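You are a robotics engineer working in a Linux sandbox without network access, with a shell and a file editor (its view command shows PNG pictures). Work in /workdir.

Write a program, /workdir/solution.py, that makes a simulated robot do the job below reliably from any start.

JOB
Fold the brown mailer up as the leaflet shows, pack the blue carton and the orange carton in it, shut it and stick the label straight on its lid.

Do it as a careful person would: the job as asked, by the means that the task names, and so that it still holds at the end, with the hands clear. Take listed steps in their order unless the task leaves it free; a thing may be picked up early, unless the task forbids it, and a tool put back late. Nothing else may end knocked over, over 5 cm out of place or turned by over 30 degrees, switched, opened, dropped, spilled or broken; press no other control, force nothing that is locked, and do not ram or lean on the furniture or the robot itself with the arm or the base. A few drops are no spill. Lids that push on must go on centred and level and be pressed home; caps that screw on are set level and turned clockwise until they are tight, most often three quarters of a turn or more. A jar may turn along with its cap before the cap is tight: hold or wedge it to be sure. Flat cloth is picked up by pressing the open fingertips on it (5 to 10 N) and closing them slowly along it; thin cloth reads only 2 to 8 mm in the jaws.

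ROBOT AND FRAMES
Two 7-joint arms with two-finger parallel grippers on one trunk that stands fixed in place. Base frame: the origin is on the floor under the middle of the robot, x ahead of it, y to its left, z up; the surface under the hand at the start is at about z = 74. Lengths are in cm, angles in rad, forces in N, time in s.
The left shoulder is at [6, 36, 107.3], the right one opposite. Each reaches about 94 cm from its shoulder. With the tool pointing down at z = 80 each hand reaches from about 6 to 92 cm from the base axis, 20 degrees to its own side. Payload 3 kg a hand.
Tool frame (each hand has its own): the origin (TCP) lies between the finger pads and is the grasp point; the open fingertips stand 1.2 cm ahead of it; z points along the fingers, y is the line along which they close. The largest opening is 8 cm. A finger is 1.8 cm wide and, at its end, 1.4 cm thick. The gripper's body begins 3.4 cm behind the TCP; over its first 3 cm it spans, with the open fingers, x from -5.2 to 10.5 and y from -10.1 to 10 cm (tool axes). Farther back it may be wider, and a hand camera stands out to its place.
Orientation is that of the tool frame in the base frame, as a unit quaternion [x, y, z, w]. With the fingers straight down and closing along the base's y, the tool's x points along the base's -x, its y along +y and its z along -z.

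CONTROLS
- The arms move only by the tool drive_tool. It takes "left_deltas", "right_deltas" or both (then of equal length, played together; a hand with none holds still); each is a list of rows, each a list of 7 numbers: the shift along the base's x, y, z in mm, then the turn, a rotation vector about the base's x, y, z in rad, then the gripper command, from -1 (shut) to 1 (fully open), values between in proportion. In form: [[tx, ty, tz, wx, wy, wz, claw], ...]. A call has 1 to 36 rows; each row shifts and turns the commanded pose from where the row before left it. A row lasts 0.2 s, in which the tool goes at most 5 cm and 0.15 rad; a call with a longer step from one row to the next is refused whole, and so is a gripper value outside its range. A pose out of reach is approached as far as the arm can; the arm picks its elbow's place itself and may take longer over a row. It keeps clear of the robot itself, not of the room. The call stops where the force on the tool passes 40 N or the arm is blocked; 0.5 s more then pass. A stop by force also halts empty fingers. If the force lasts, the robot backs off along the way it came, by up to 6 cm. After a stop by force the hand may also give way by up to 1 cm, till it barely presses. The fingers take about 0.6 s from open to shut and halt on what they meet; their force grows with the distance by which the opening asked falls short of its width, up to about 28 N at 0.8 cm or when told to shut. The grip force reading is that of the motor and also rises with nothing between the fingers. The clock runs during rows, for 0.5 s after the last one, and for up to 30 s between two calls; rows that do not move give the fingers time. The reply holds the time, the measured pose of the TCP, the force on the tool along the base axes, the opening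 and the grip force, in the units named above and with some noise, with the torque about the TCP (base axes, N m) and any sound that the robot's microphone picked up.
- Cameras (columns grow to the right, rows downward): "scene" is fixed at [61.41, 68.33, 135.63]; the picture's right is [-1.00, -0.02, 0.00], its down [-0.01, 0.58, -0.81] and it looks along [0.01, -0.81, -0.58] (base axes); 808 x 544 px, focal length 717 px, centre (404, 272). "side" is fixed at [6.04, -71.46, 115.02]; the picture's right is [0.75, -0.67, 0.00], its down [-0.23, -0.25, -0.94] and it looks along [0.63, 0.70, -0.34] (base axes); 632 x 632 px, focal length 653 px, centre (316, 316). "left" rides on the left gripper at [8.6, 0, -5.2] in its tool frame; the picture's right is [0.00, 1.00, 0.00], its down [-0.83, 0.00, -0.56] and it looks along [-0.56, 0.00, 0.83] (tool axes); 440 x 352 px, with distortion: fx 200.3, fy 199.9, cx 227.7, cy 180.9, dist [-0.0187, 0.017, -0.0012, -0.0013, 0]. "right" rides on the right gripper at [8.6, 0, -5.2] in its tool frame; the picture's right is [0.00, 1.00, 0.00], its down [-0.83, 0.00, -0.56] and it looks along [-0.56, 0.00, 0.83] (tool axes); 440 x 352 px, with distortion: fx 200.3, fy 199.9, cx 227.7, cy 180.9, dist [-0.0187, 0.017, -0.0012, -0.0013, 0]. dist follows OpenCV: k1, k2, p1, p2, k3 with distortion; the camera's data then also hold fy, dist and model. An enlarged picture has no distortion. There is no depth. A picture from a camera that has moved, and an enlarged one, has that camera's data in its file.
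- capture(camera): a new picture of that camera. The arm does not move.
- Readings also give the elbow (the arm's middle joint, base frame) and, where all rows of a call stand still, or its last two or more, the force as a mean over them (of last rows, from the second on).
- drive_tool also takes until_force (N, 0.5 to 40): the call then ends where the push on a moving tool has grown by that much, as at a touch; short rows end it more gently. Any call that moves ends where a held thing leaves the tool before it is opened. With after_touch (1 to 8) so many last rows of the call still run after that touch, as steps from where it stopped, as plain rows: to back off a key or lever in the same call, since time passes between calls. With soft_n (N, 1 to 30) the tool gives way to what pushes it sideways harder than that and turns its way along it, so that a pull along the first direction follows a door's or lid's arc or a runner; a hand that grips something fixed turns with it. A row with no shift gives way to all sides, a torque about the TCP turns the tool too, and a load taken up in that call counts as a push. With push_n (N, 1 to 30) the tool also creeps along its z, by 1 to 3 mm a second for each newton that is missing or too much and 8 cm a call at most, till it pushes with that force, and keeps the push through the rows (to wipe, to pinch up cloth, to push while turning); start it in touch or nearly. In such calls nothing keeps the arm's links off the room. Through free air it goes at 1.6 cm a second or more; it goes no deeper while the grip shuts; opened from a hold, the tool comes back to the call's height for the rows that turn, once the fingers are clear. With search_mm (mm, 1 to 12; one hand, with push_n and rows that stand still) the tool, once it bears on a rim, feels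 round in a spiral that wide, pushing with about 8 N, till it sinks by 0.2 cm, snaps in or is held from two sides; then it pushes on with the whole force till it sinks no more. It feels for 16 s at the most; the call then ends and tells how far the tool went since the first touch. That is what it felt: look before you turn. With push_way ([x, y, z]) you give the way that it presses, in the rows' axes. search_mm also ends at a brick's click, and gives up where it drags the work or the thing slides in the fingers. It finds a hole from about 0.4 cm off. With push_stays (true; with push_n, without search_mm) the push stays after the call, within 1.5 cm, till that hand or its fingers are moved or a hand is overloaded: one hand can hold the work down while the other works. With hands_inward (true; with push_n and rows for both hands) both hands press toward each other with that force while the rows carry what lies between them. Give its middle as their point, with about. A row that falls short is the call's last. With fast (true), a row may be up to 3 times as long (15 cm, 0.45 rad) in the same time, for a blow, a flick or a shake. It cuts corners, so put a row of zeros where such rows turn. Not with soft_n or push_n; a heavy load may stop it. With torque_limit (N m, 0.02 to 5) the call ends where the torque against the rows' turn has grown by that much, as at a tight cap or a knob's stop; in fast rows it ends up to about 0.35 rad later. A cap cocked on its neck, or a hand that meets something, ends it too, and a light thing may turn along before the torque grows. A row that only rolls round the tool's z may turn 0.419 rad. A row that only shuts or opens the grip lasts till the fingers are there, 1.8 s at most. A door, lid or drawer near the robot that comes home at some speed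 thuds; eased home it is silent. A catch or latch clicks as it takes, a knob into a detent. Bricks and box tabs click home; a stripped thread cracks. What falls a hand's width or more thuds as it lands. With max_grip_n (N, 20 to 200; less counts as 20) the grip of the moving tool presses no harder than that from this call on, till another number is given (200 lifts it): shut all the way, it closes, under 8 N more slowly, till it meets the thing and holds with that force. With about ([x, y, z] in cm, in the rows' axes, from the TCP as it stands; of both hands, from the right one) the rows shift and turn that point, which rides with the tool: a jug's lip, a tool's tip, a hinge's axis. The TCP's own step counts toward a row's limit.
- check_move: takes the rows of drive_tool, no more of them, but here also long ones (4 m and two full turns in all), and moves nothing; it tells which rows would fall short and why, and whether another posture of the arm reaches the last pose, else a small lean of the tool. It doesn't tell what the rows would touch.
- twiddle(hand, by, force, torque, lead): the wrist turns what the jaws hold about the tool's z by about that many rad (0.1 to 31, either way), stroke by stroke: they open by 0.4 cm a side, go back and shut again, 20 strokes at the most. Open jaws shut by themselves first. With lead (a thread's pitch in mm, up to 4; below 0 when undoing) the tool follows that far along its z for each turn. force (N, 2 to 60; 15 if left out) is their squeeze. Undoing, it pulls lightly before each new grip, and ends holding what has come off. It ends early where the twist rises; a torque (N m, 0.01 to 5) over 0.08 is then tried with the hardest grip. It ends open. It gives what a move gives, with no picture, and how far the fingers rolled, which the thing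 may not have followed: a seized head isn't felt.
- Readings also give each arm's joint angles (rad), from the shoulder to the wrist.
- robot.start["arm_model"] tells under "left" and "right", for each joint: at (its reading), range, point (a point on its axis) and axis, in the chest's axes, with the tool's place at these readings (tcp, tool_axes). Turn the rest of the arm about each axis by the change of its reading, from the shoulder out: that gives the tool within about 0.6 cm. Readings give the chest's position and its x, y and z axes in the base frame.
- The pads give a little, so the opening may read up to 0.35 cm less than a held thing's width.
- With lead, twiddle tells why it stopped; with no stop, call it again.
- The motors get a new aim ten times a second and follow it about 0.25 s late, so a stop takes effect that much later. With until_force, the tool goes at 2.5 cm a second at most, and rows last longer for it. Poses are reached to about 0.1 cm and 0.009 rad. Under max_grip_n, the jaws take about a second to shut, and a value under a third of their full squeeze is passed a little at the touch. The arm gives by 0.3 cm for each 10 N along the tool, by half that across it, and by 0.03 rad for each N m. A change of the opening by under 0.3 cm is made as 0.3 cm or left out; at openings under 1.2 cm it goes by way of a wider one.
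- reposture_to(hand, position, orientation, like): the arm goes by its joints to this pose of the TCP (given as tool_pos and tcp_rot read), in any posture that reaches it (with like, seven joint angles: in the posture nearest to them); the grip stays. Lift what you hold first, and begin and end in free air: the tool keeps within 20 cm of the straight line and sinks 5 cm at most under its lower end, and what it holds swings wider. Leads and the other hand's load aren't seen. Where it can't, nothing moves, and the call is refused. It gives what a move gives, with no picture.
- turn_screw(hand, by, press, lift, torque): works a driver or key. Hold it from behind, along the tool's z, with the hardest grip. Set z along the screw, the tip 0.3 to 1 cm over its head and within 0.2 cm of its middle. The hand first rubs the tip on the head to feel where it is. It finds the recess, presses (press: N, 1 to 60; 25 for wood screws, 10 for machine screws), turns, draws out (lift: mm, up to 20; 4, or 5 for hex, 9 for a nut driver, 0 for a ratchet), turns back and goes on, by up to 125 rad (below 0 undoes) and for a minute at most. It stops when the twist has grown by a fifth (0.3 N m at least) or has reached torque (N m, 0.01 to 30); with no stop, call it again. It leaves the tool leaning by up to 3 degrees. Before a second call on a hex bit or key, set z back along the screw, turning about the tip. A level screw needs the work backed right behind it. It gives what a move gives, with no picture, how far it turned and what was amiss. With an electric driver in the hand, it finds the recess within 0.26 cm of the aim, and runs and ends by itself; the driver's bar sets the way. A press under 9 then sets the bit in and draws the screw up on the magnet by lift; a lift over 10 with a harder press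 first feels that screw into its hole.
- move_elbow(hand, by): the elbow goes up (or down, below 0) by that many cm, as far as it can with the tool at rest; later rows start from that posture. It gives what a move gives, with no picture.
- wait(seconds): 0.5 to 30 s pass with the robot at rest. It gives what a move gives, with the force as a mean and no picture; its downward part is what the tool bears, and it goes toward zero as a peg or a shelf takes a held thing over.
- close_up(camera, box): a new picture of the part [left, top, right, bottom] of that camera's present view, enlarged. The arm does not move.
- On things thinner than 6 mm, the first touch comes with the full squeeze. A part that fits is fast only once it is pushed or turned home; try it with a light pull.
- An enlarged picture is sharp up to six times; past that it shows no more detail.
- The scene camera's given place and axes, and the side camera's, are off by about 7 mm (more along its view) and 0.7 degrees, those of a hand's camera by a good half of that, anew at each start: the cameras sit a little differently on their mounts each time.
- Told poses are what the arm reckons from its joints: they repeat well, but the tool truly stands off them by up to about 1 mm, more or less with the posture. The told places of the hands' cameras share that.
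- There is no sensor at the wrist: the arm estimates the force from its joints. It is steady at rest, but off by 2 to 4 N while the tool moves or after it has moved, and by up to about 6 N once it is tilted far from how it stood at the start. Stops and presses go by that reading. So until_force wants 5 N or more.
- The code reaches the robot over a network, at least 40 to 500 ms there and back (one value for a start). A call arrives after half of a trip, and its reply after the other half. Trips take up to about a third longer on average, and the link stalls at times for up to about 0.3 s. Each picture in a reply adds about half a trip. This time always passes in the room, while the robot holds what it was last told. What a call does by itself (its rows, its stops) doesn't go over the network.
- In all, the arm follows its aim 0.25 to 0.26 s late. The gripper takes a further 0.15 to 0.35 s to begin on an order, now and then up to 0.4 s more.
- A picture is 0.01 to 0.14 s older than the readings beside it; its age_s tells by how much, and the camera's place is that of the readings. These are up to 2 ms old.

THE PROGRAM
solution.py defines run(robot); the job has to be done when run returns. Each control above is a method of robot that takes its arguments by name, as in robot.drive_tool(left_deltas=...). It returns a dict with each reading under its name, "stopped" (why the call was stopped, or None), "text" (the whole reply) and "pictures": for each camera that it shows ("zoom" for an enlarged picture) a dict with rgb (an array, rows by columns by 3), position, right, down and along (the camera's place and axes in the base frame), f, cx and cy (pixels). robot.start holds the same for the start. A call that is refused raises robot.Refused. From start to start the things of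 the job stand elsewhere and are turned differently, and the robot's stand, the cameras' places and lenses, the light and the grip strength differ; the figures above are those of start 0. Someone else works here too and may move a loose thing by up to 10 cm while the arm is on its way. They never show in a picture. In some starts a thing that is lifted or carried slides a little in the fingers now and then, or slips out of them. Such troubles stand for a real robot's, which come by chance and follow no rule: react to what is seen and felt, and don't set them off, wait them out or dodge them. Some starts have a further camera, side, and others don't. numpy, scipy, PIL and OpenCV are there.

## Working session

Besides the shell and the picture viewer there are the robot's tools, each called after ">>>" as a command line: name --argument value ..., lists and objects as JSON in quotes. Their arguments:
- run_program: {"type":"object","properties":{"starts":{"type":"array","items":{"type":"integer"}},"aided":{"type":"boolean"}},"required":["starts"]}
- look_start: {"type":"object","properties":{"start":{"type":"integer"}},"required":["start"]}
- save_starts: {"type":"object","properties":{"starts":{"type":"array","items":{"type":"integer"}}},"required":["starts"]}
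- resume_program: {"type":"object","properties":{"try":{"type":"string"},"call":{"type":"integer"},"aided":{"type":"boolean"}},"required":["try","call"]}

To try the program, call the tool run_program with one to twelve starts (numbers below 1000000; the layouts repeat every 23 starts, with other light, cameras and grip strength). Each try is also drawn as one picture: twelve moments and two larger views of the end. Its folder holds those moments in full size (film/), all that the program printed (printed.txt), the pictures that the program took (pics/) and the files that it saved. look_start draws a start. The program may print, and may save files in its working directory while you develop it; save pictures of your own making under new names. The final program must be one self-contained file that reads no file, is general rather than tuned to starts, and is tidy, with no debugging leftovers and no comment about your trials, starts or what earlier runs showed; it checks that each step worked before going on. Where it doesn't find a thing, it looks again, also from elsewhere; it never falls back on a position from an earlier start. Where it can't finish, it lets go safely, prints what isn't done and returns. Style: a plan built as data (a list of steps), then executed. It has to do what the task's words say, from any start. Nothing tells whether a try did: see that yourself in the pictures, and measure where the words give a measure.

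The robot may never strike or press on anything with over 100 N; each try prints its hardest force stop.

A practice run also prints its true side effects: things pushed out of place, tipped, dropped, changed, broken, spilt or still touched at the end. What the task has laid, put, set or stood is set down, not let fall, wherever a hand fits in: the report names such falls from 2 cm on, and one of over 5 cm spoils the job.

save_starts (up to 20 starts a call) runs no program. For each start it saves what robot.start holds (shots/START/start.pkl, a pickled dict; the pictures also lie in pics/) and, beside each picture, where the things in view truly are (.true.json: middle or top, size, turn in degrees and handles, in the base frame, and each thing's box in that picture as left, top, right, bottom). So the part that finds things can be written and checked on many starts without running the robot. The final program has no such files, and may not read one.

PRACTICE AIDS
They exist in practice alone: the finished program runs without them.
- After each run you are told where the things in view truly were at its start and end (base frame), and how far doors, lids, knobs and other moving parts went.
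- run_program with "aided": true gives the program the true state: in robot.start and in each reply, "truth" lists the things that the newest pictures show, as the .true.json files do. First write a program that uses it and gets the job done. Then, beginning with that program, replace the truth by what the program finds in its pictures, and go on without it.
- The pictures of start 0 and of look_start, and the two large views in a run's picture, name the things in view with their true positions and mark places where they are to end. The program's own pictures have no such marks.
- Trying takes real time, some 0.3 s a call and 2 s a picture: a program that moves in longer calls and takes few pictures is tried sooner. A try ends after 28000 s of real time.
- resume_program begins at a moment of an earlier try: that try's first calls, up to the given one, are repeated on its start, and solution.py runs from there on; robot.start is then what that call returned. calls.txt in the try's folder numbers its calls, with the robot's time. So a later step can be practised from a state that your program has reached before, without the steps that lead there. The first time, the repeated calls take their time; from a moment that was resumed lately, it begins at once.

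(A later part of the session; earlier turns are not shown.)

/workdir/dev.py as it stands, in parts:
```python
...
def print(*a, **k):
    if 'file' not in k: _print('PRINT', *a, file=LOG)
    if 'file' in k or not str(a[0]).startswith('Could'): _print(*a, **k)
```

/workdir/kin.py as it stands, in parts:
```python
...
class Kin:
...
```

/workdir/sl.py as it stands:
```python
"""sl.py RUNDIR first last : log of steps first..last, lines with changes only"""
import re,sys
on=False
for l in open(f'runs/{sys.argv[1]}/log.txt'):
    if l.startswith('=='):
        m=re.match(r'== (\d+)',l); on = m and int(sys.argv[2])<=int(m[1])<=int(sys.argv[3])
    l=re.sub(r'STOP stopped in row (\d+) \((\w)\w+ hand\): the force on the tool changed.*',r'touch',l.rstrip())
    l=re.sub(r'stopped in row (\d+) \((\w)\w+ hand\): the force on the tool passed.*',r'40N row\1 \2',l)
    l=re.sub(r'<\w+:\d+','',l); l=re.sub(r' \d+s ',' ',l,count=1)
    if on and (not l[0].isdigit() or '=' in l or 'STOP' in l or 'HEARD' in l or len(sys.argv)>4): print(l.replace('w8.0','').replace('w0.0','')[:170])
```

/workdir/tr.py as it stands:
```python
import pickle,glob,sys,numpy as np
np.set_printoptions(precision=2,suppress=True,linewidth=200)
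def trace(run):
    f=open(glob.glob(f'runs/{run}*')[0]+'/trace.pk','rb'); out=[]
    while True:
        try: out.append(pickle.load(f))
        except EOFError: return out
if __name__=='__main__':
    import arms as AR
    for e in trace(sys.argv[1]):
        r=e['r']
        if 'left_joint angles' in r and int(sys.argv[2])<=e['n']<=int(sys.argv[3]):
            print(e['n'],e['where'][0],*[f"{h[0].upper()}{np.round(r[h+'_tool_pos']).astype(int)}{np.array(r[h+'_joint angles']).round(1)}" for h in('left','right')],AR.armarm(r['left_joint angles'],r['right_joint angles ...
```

```bash
cd /workdir; python3 sl.py 083_start251 8 9 | head -50; python3 sl.py 083_start253 9 9 | head -12;  python3 lg.py 083_start249 s | grep -B1 -A1 STOP; python3 sl.py 083_start248 8 9 | grep "fold_ears\|LOOK" 
```

```text
== 8 fold the right ears in (call 84)
88 land:1162 L[1,2,2] M=(58.6,-7.8,0.2,-90) touch
91 fold_ears:1472 L[-2,4,15]w7.9 R[-2,-1,0] bw=79 Rbe=146 M=(58.5,-7.8,0.2,-90)
93 fold_ears:1474 L[-2,2,16]w7.9 R[-1,-1,0] Rbe=85 M=(58.5,-7.8,0.1,-90)
94 fold_ears:1476 L[-4,4,18]w7.9 R[-1,-1,0] M=(58.5,-7.8,0.2,-90)
95 fold_ears:1477 L[-1,1,16]w7.9 R[-3,-3,1] fw=93 Lo=2 Rfe=69 Ro=-2 Rt=1 Ri=1 M=(59.1,-7.8,0.5,-89,t2) right hand out of reach, approached as far as the arm can: row 11 (
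PRINT Could not fold the right ears in this time: a pose is out of reach.
96 let_go:1141 L[-1,1,16]w7.9 M=(59.0,-7.8,0.5,-89,t2)
97 let_go:1151 L[-1,1,16]w7.9 R[-3,-2,1] Rfe=70
98 let_go:1152 L[-1,1,17]w7.9 R[-2,-1,-1] fw=91 Lt=1 Li=1 Rfe=66 M=(59.0,-7.8,0.7,-89,t3) right hand out of reach, approached as far as the arm can: row 1 (row 1: joint 5
99 let_go:1151 L[-1,1,16]w7.9 fw=90
100 let_go:1152 L[0,1,0] Lo=1 Li=0 Rfe=41 Ro=0 M=(59.9,-6.5,0.2,-87)
101 go_home:1127 L[0,0,0] R[-2,0,-1] fw=86 Rfe=37 right hand out of reach, approached as far as the arm can: row 1 (row 1: joint 5, 6 at its end (1 is at the shoulder); s
LOOK err [-0.02  0.01 -0.17] bw=79 Rfe=37 Rbe=85(-7)
114 land:1162 L[0,1,1] Lo=0 Lt=0 touch
117 fold_ears:1472 L[-5,1,16]w7.9 R[-2,0,0] fw=80 bw=78 Rfe=71 Rbe=149
119 fold_ears:1474 L[-4,2,16]w7.9 R[0,-1,0] Rbe=89
121 fold_ears:1477 L[-4,1,16]w7.9 R[0,-1,-1] Rfe=141 Rbe=88
123 fold_ears:1478 L[-4,1,15]w7.9 R[-2,0,-1] Rfe=81
LOOK err [-0.02 -0.11 -0.23] Rfe=81 Rbe=88(-7)
== 9 fold the left ears in (call 127)
131 land:1162 R[0,0,0] Rt=0 Ri=0 touch
133 fold_ears:1471 L[-1,1,0] M=(59.9,-6.5,0.1,-87) Lb=(70.6,23.8,7.9,-72,t53) STOP 40N row6 l
PRINT Could not fold the left ears in this time: 40N row6 l
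136 let_go:1141 R[-6,1,16] M=(59.9,-6.5,0.2,-87) Lb=(70.2,23.7,7.4,-71,t52)
138 let_go:1152 L[-2,1,-1] R[-6,0,15] Lb=(69.4,22.8,3.3,-77,t62)
LOOK err [-0.    0.03 -0.21] Rbe=88(-6)
149 fold_ears:1471 L[-4,-1,5]  STOP 40N row5 l
PRINT Could not fold the left ears in this time: 40N row5 l
LOOK err [-0.    0.05 -0.25] Rfe=81(-9) Rbe=88(-11)
165 fold_ears:1471 L[-1,-1,1] M=(59.9,-6.5,0.1,-87) STOP 40N row5 l
PRINT Could not fold the left ears in this time: 40N row5 l
168 let_go:1141 R[-7,0,16] M=(59.9,-6.5,0.2,-87)
LOOK err [ 0.02 -0.16 -0.18] Rbe=88(-7)
GAVE UP fold the left ears in every try has failed
PRINT GAVE UP fold the left ears in every try has failed
== 9 fold the left ears in (call 155)
159 land:1162 R[0,1,1] Rt=0 Ri=0 touch
161 fold_ears:1471 L[-1,0,0] Lb=(69.3,24.2,7.1,-77) STOP 40N row5 l
PRINT Could not fold the left ears in this time: 40N row5 l
166 let_go:1152 L[0,1,-1] R[-4,1,16] Lb=(69.2,24.1,7.5,-77,t1)
LOOK err [ 0.11 -0.17  0.26]
176 land:1163 R[-5,2,16] M=(57.2,-8.0,0.1,-89)
177 fold_ears:1471 L[-1,0,0] M=(57.2,-8.0,0.2,-89) Lb=(69.3,24.2,7.1,-77) STOP 40N row5 l
PRINT Could not fold the left ears in this time: 40N row5 l
180 let_go:1141 R[-5,2,17] M=(57.2,-8.0,0.1,-89)
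182 let_go:1152 L[-1,-1,-1] R[-5,2,16] M=(57.2,-8.0,0.2,-89) Lb=(69.2,24.1,7.5,-77,t1)
LOOK err [ 0.08 -0.17  0.24]
== 4 fold the front wall up (call 69)
76 fold_front:1414 L[-3,-2,3] fw=126 M=(46.2,-24.0,0.1,-90) STOP 40N row15 r
LOOK 125s err [-0.01 -0.03 -0.28] fw=69
121 fold_ears:1472 L[-3,0,16] R[-1,-2,1] bw=79 l=1 Rbe=146 Ro=0
123 fold_ears:1474 L[-2,0,15] R[-1,-2,0] Rbe=85
125 fold_ears:1477 L[-1,0,15] R[0,-1,2] Rfe=145 Rt=1 M=(60.6,7.9,0.2,-89)
127 fold_ears:1478 L[0,0,17] R[1,-1,0] Rfe=85 Ri=1
LOOK err [ 0.13 -0.02 -0.3 ] Rfe=85 Rbe=85
138 fold_ears:1472 L[-1,2,1] R[-5,0,15] fw=81 bw=78 Lbe=151 M=(60.6,7.9,0.1,-89)
140 fold_ears:1474 L[1,2,2] R[-4,0,14] Lbe=88 M=(60.6,7.9,0.2,-89)
142 fold_ears:1477 L[-1,3,1] R[-4,0,15] fw=86 Lfe=147 M=(60.7,7.9,0.1,-89)
144 fold_ears:1478 L[0,2,-1] R[-4,0,15] Lfe=86 M=(60.7,7.9,0.2,-89)
LOOK err [ 0.16 -0.1  -0.49] Lfe=86(-8) Lbe=88(-7)
```

```bash
cd /workdir; python3 tr.py 083_start251 84 96 | cut -c1-150; python3 tr.py 083_start251 114 124 | cut -c1-150;  echo; python3 tr.py 082_start228 73 88 | cut -c1-150; python3 -c "
import kin; print(kin.Kin('right').rng.T)"
```

```text
85 fold_ears:1468 L[59  9 81][ 0.3  0.5  0.1  2.1  0.8  0.4 -1.9] R[ 63 -27  86][-0.2  0.4  0.3  2.1  0.5  0.8 -2.4] (25.4, 'bulge', 'bulge')
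87 land:1161 L[59  9 76][ 0.3  0.6  0.2  2.1  0.8  0.4 -1.9] R[ 63 -27  86][-0.2  0.4  0.3  2.1  0.5  0.8 -2.4] (25.9, 'bulge', 'bulge')
88 land:1162 L[59  9 76][ 0.3  0.7  0.2  2.1  0.8  0.4 -1.9] R[ 63 -27  86][-0.2  0.4  0.3  2.1  0.5  0.8 -2.4] (25.9, 'bulge', 'bulge')
89 land:1163 L[59  9 76][ 0.3  0.7  0.2  2.1  0.8  0.4 -1.9] R[ 63 -27  86][-0.2  0.4  0.3  2.1  0.5  0.8 -2.4] (26.0, 'bulge', 'bulge')
90 fold_ears:1471 L[59  9 76][ 0.3  0.7  0.2  2.1  0.8  0.4 -1.9] R[ 63 -22  77][-0.1  0.7  0.3  2.   0.5  0.6 -2.4] (19.7, 'bulge', 'bulge')
91 fold_ears:1472 L[59  9 76][ 0.3  0.7  0.2  2.1  0.8  0.4 -1.9] R[60 -9 78][ 0.1  0.9  0.6  1.7  2.1 -0.5 -2. ] (1.9, 'bulge', 'fore')
92 fold_ears:1472 L[59  9 76][ 0.3  0.7  0.2  2.1  0.8  0.4 -1.9] R[60 -9 78][ 0.1  0.9  0.6  1.7  2.1 -0.5 -2. ] (1.9, 'bulge', 'fore')
93 fold_ears:1474 L[59  9 76][ 0.3  0.7  0.2  2.1  0.8  0.4 -1.9] R[ 57 -15  85][-0.3  0.7  0.9  2.   2.1 -0.5 -2.3] (10.5, 'bulge', 'fore')
94 fold_ears:1476 L[59  9 76][ 0.3  0.7  0.2  2.1  0.8  0.4 -1.9] R[ 50 -19  77][-0.4  0.8  0.8  2.   2.5 -0.5 -2.4] (16.0, 'bulge', 'fore')
95 fold_ears:1477 L[59  9 76][ 0.3  0.7  0.2  2.1  0.8  0.4 -1.9] R[ 56 -19  78][-0.2  0.9  0.6  1.7  2.9 -0.6 -2.8] (20.8, 'bulge', 'fore')
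96 let_go:1141 L[59  9 76][ 0.3  0.7  0.2  2.1  0.8  0.4 -1.9] R[ 56 -19  78][-0.2  0.9  0.6  1.7  2.9 -0.6 -2.8] (20.9, 'bulge', 'fore')
114 land:1162 L[59 10 76][ 0.   0.7  0.4  2.1  0.5  0.3 -1.7] R[ 66 -25  86][-0.3  0.5  0.4  1.9  0.3  0.8 -2.4] (28.4, 'bulge', 'bulge')
115 land:1163 L[59 10 76][ 0.   0.7  0.4  2.1  0.5  0.3 -1.7] R[ 66 -25  86][-0.3  0.5  0.4  1.9  0.3  0.8 -2.4] (28.4, 'bulge', 'bulge')
116 fold_ears:1471 L[59 10 76][ 0.   0.7  0.4  2.1  0.5  0.3 -1.7] R[ 66 -21  77][-0.2  0.7  0.4  1.9  0.3  0.6 -2.3] (22.1, 'bulge', 'bulge')
117 fold_ears:1472 L[59 10 76][ 0.   0.7  0.4  2.1  0.5  0.3 -1.7] R[62 -8 78][ 0.7  0.7 -0.2  2.1  1.   0.1 -0.6] (1.9, 'bulge', 'bulge')
118 fold_ears:1472 L[59 10 76][ 0.   0.7  0.4  2.1  0.5  0.3 -1.7] R[62 -8 78][ 0.7  0.7 -0.2  2.1  1.   0.1 -0.6] (1.9, 'bulge', 'bulge')
119 fold_ears:1474 L[59 10 76][ 0.   0.7  0.4  2.1  0.5  0.3 -1.7] R[ 59 -14  85][ 0.5  0.4 -0.   2.3  1.   0.1 -0.9] (9.8, 'bulge', 'bulge')
120 fold_ears:1476 L[59 10 76][ 0.   0.7  0.4  2.1  0.5  0.3 -1.7] R[ 52 -18  77][ 0.5  0.5 -0.1  2.4  1.1  0.3 -0.7] (13.0, 'bulge', 'bulge')
121 fold_ears:1477 L[59 10 76][ 0.   0.7  0.4  2.1  0.5  0.3 -1.7] R[ 58 -14  78][ 0.6  0.6 -0.2  2.1  0.9  0.4 -0.5] (9.3, 'bulge', 'bulge')
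122 fold_ears:1477 L[59 10 76][ 0.   0.7  0.4  2.1  0.5  0.3 -1.7] R[ 58 -14  78][ 0.6  0.6 -0.2  2.1  0.9  0.4 -0.5] (9.3, 'bulge', 'bulge')
123 fold_ears:1478 L[59 10 76][ 0.   0.7  0.4  2.1  0.5  0.3 -1.7] R[ 58 -18  86][ 0.6  0.3 -0.2  2.3  0.8  0.5 -0.4] (16.3, 'bulge', 'bulge')
124 fold_ears:1480 L[59 10 78][ 0.   0.7  0.4  2.1  0.5  0.3 -1.7] R[ 58 -18  86][ 0.6  0.3 -0.2  2.3  0.8  0.5 -0.4] (15.8, 'bulge', 'bulge')

74 fold_ears:1459 L[56  9 81][ 0.3  0.5  0.2  2.2  0.8  0.4 -1.9] R[ 60 -21  87][ 0.2  0.3  0.1  2.3  1.2  0.4 -1.9] (19.8, 'bulge', 'bulge')
76 land:1156 L[56  9 76][ 0.2  0.6  0.2  2.2  0.9  0.3 -2. ] R[ 60 -21  87][ 0.2  0.3  0.1  2.3  1.2  0.4 -1.9] (20.3, 'bulge', 'bulge')
77 land:1157 L[56  9 76][ 0.2  0.6  0.3  2.2  0.9  0.3 -2. ] R[ 60 -21  87][ 0.2  0.3  0.1  2.3  1.2  0.4 -1.9] (20.5, 'bulge', 'bulge')
78 land:1158 L[56  9 76][ 0.2  0.6  0.3  2.2  0.9  0.3 -2. ] R[ 60 -21  87][ 0.2  0.3  0.1  2.3  1.2  0.4 -1.9] (20.5, 'bulge', 'bulge')
79 fold_ears:1463 L[56  9 76][ 0.2  0.6  0.3  2.2  0.9  0.3 -2. ] R[ 60 -16  78][ 0.2  0.6  0.2  2.1  1.5  0.3 -2.2] (14.7, 'bulge', 'bulge')
80 fold_ears:1464 L[56  9 76][ 0.2  0.6  0.3  2.2  0.9  0.3 -2. ] R[57 -9 78][ 0.7  0.6 -0.1  2.2  1.  -0.  -0.6] (1.2, 'bulge', 'bulge')
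81 fold_ears:1464 L[56  9 76][ 0.2  0.6  0.3  2.2  0.9  0.3 -2. ] R[57 -9 78][ 0.7  0.6 -0.1  2.2  1.  -0.  -0.6] (1.2, 'bulge', 'bulge')
82 fold_ears:1466 L[56  9 76][ 0.2  0.6  0.3  2.2  0.9  0.3 -2. ] R[ 54 -15  85][ 0.5  0.3  0.1  2.5  0.9  0.  -0.8] (9.1, 'bulge', 'bulge')
83 fold_ears:1468 L[56  9 76][ 0.2  0.6  0.3  2.2  0.9  0.3 -2. ] R[ 47 -18  77][ 0.5  0.4  0.   2.5  1.3  0.2 -0.7] (11.3, 'bulge', 'bulge')
84 fold_ears:1469 L[56  9 76][ 0.2  0.6  0.3  2.2  0.9  0.3 -2. ] R[ 53 -14  78][ 0.5  0.5 -0.1  2.3  1.   0.3 -0.5] (7.4, 'bulge', 'bulge')
85 fold_ears:1469 L[56  9 76][ 0.2  0.6  0.3  2.2  0.9  0.3 -2. ] R[ 53 -14  78][ 0.5  0.5 -0.1  2.3  1.   0.3 -0.5] (7.4, 'bulge', 'bulge')
86 fold_ears:1470 L[56  9 76][ 0.2  0.6  0.3  2.2  0.9  0.3 -2. ] R[ 53 -19  86][ 0.5  0.2 -0.2  2.5  0.8  0.4 -0.3] (14.7, 'bulge', 'bulge')
87 fold_ears:1472 L[56  9 78][ 0.2  0.6  0.2  2.2  0.8  0.3 -1.9] R[ 53 -19  86][ 0.5  0.2 -0.2  2.5  0.8  0.4 -0.3] (14.3, 'bulge', 'bulge')
88 go_home:1125 L[63 17 94][ 0.2  0.3  0.1  2.1  0.5  0.7 -1.6] R[ 63 -31  94][ 0.2  0.2 -0.2  2.1  0.5  0.8 -1.9] (33.9, 'bulge', 'bulge')
[[-2.86234 -1.72788 -2.86234  0.10472 -2.86234 -0.57596 -3.64774]
 [ 2.86234  1.72788  2.86234  3.03687  2.86234  3.12414  2.07694]]
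```

```bash
cd /workdir && ls && wc -l src/*.py
```

```text
__pycache__
arms.py
b.py
ch.py
dev.py
dry.py
ds.py
e1.py
e10.py
e11.py
e12.py
e13.py
e14.py
e15.py
e16.py
e17.py
e18.py
e19.py
e2.py
e20.py
e21.py
e22.py
e23.py
e24.py
e25.py
e26.py
e27.py
e28.py
e29.py
e3.py
e30.py
e4.py
e5.py
e6.py
e7.py
e8.py
e9.py
ed.py
ex.py
geom.py
gx.py
ka.py
kin.py
lay.py
lg.py
lib.py
mk.sh
mon.py
ortho.py
pics
runs
s1.py
s2.py
shots
show.py
sl.py
solution.py
src
src_076
start0
t1.py
t10.py
t11.py
t12.py
t13.py
t14.py
t15.py
t16.py
t17.py
t18.py
t19.py
t2.py
t20.py
t21.py
t22.py
t23.py
t24.py
t25.py
t26.py
t27.py
t28.py
t29.py
t3.py
t30.py
t31.py
t32.py
t33.py
t34.py
t35.py
t36.py
t37.py
t38.py
t39.py
t4.py
t40.py
t41.py
t42.py
t43.py
t44.py
t45.py
t46.py
t47.py
t48.py
t49.py
t5.py
t50.py
t51.py
t52.py
t53.py
t54.py
t55.py
t56.py
t57.py
t58.py
t6.py
t7.py
t8.py
t9.py
tr.py
trk.py
v
x_label.py
  116 src/p1.py
   70 src/p2.py
  168 src/p3.py
  186 src/p4.py
  127 src/p5.py
  215 src/p6.py
  201 src/p7.py
  595 src/p8.py
   73 src/p9.py
 1751 total
```

```bash
cd /workdir && cat src/p6.py
```

```text
# ---------------------------------------------------------------- hand poses for the folds
# All in the mailer's frame and for the right hand. A fold is 0 when flat and 90 when upright.

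FLOOR_EDGE = 5.42
LID_HINGE = vec(0, 5.42, 5.43)
OUTER, INNER = -1, 1


def stance(yaw=0, out=0, back=0):
    """A downward hand, camera in front at yaw 0 and outside at 90, leaning out and back."""
    return about(Z, 90) * attitude(yaw, back, -out)


def fingertips(gap, fingers=(OUTER, INNER), thickness=1.35):
    """The corners of these fingers' end blocks, in the tool frame."""
    return np.array([(x, finger * (gap / 2 + y), z) for finger in fingers
                     for x in (-0.9, 0.9) for y in (0, thickness) for z in (-0.4, 1.2)])


def touching(point, normal, rot, gap=0, corners=None, soft=0.3):
    """The pose in which the foremost of these corners rest on a plane, near the point."""
    corners = rot.apply(fingertips(gap) if corners is None else corners)
    heights = corners @ normal
    weights = np.exp((heights.min() - heights) / soft)
    contact = weights @ corners / weights.sum()
    return Pose(point - contact + normal * (contact @ normal - heights.min()), rot, gap)


def on_wall(end, fold, x, reach):
    """A point on the outside of the front (end -1) or back (end 1) wall, and its normal."""
    c, s = cos_sin(fold)
    normal = vec(0, end * s, -c)
    return vec(x, end * (FLOOR_EDGE + reach * c), CARD / 2 + reach * s) + normal * CARD / 2, normal


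def on_lid(fold, x, reach, inward=0):
    c, s = cos_sin(fold)
    return LID_HINGE + vec(x, -reach * s - inward * c, reach * c - inward * s)


def on_card(x, y, rot):
    """Open fingertips on a panel that lies flat."""
    return touching(vec(x, y, CARD), Z, rot, 8)


HOME = Pose(vec(24, 0, 20), stance(90, out=20), 8)
SIDEWAYS = stance(-90, out=68)
ON_FLOOR = on_card(0, -0.8, stance(back=-8))
ON_FLAP = on_card(17, 0, stance(90, out=24))


def ramp(fold):
    """Closed fingers that raise the overhanging front wall from below."""
    lean = np.interp(fold, [40, 110], [25, 35])
    rot = stance(back=-lean)
    if fold < 90 - lean:
        depth = np.interp(fold, [0, 60], [2.2, 1.5])
        return Pose(on_wall(-1, fold, 3, 5.28)[0] - rot.apply([-0.9, 0, 1.2 - depth]), rot, 0)
    return touching(*on_wall(-1, fold, 3, np.interp(fold, [65, 110], [4.05, 4.2])), rot)


def wall_grip(x, fold=88, out=0):
    """Fingers shut on the front wall."""
    c, s = cos_sin(fold)
    return Pose(vec(x, -FLOOR_EDGE - 4 * c, CARD / 2 + 4 * s),
                about(X, 90 - fold) * stance(90, out), 0)


SIDE_GRIP = wall_grip(6, out=24)


def behind_lid(fold):
    """Closed fingers that raise the back wall, first by the lid's wing, then close to the lid's hinge."""
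    x, reach, swing, out, yaw = (np.interp(fold, [55, 90, 110, 125, 146], values) for values in (
        [10.4, 10, 8, 7, 6.5], [11.9, 11, 9, 7.6, 6.5], [0, 20, 30, 35, 40], [68, 65, 50, 42, 30], [-90, -50, -22, -5, 28]))
    return touching(*on_wall(1, fold, x, reach), about(Z, swing) * stance(yaw, out))


def over_back_wall(fold):
    """The same fingers on the back wall itself, once it leans far over."""
    return touching(*on_wall(1, fold, 5.5, 4.4), behind_lid(146).rot)


def on_ear(end, fold, wall):
    """A finger that sweeps the front (end -1) or back (end 1) ear inward, the hand winding past the lid's wing."""
    wall = np.interp(fold, [0, 25, 75, 105, 150], [wall, 90, 88, wall + 2, wall])
    (cw, sw), (c, s) = cos_sin(wall), cos_sin(fold)
    up, inward = vec(0, end * cw, sw), vec(0, -end * sw, cw)
    along, normal = c * X + s * inward, s * X - c * inward
    if end < 0:
        rot, gap, corners = stance(0, 17, -3), 0, fingertips(0)
        reach, height = 3.6, np.interp(fold, [30, 105, 150], [1.7, 2.6, 2.2])
    else:
        yaw, out, ahead, reach, height = (np.interp(fold, [-30, 0, 15, 30, 55, 100, 145], values) for values in (
            [124, 100, 63, 44, 30, 20, 13], [24, 26, 28, 24, 18, 10, 10], [-5, -3, 12, 19, 21, 16, 18],
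            [4.1, 4.1, 4.1, 3.9, 3.6, 3.6, 3.6], [2.7, 2.7, 2.7, 2.7, 2.4, 2.2, 2.2]))
        rot, gap, corners = stance(yaw, out, -ahead), 8, fingertips(8, [OUTER])
    point = vec(8.55, end * FLOOR_EDGE, CARD / 2) + (height + 0.7) * up + reach * along
    pose = touching(point + normal * CARD / 2, normal, rot, gap, corners, 0.6)
    return pose.level(height - CARD / 2 - rot.apply(corners)[:, 2].min())


def on_flap(turn, reach, y):
    """A point on the outside of the inner wall, once that has turned so far, and its normal."""
    def heading(angle):
        c, s = cos_sin(angle)
        return vec(c, 0, s)

    outer, normal = min(turn, 90), heading(turn - 90)
    crease = vec(8.87, y, CARD / 2) + 5.2 * heading(outer) + 0.76 * heading((outer + turn) / 2)
    return crease + reach * heading(turn) + normal * CARD / 2, normal


def flap_hook(turn):
    """The outer finger under the side flap, raising it and bending it over the ears."""
    rot = stance(out=np.interp(turn, [0, 65, 110, 180], [42, 22, 18, 20]))
    gap = np.interp(turn, [30, 90], [4.5, 2.2])
    reach = np.interp(turn, [0, 90, 130, 180], [3.7, 3.8, 3.6, 3.1])
    return touching(*on_flap(turn, reach, -0.6), rot, gap, fingertips(gap, [OUTER], 0.7))


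def flap_roll(turn):
    """The inner finger rolls the inner wall down while the outer one backs the outer wall."""
    rot, gap = stance(out=np.interp(turn, [80, 120, 190, 250], [22, 14, 12, 0])), 3.0
    contact = on_flap(turn, np.interp(turn, [220, 260], [3.7, 3.05]), -0.4)
    for _ in range(6):
        pose = touching(*contact, rot, gap, fingertips(gap, [INNER]), 0.4)
        pad = (pose.at + rot.apply(fingertips(gap, [OUTER], 0.7)))[:, 0].min()
        gap = max(gap + np.interp(turn, [185, 220], [9.8, 9.1]) - pad, 4.6 if turn < 190 else 1.1)
    return pose


def astride_side(x, out, gap):
    """Fingers on both faces of a doubled side wall."""
    return Pose(vec(x, -0.4, 3.1), stance(out=out), gap)


def lid_nudge(way, lean):
    """Closed fingers that push the upright lid forward (way 1) or backward (-1) by its wing."""
    return touching(on_lid(way * lean, 9.7, 7.8, -way * CARD / 2),
                    on_lid(way * lean, 0, 0, -way) - LID_HINGE, stance(90, out=26))


def on_wing(fold):
    """The front finger of a sideways hand, sweeping the wing forward."""
    lid = np.interp(fold, [-5, 10, 70, 100, 130], [-5, 5, 2, -6, -10])
    c, s = cos_sin(fold)
    normal = s * X - c * (on_lid(lid, 0, 0, 1) - LID_HINGE)
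    point = on_lid(lid, 7.75 + 3.2 * c, 6.6, 3.2 * s) + normal * CARD / 2
    return touching(point, normal, SIDEWAYS, 7, fingertips(7, [OUTER]), 0.5)


def wing_squeeze(gap):
    """Both fingers squeeze the folded wing against the lid."""
    return Pose(vec(6.1, on_lid(-6, 0, 6.6, (gap - CARD) / 2)[1], on_wing(140).at[2]), SIDEWAYS, gap)


def on_tuck(lid, fold, reach):
    """A point on the outside of the tuck flap, and its normal."""
    c, s = cos_sin(lid + fold)
    normal = vec(0, c, s)
    return on_lid(lid, 0, 10.45) + reach * vec(0, -s, c) + normal * CARD / 2, normal


def tuck_grip(lid, fold):
    """Fingers shut on the tuck flap, their tips near its crease."""
    point, normal = on_tuck(lid, fold, 1.7)
    return Pose(point - normal * CARD / 2 - X, stance(90, back=-lid - fold), 0)


def on_tuck_edge(lid, fold):
    """The palm on the tuck flap's free edge."""
    rot = stance(90, back=-np.interp(fold, [20, 90], [0, 10]))
    return Pose(on_tuck(lid, fold, 4.7)[0] + vec(-1, 0.6, 0) + 3.55 * rot.apply(Z), rot, 8)


def steer(lid, fold, lean=None):
    """The front fingertip on the tuck flap, the back one on the lid or, with lean, above it."""
    tip = on_tuck(lid, fold, 2.7)[0]
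    span = on_lid(lid, 0, 5, -CARD / 2) - tip
    lean = math.degrees(math.atan2(-span[2], span[1])) if lean is None else lean
    gap, (c, s) = np.linalg.norm(span), cos_sin(lean)
    return Pose(tip + vec(-1, gap / 2 * c + 1.2 * s, 1.2 * c - gap / 2 * s), stance(90, back=lean), gap)


def lid_push(lid):
    """The back fingertip alone pushes the lid down."""
    return Pose(on_lid(lid, -1, 5, -CARD / 2) + vec(0, -4, 1.2), stance(90), 8)


BACKSTOP = touching(vec(5.3, 5.57, 4.1), Y, about(Z, 22) * SIDEWAYS, soft=0.1)


def label_pinch(slope, gap):
    """In the label's frame: the lower finger raises its overhanging end to this slope."""
    c, s = cos_sin(slope)
    lean = about(X, 33)
    end = vec(0, FEEDER_EDGE, 0) + (LABEL[1] / 2 + FEEDER_EDGE) * vec(0, -c, s)
    return Pose(end + lean.apply(Y) * gap / 2, lean * stance(-90), gap)


def label_laying(share, x, hang, lean=38):
    """The label's free end touches the shut lid at share 0; at 1 it lies on it."""
    c, s = cos_sin(lean)
    top, clearance = LID_HINGE[2] + CARD / 2, 1.2 * c + 1.35 * s + 0.15
    end = LABEL[1] / 2 - 0.2
    first = vec(x, end - hang * s, top + hang * c)
    last = vec(x, end - hang + clearance / c * (1 - s), top + clearance)
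    return Pose(first + (last - first) * share, about(X, lean) * stance(90), 0)


def dab(x, y):
    """Closed fingers that come from the back and side and rest on the shut lid."""
    return touching(vec(x, y, LID_HINGE[2] + CARD / 2), Z, about(Z, 35) * stance(90, out=52))
```

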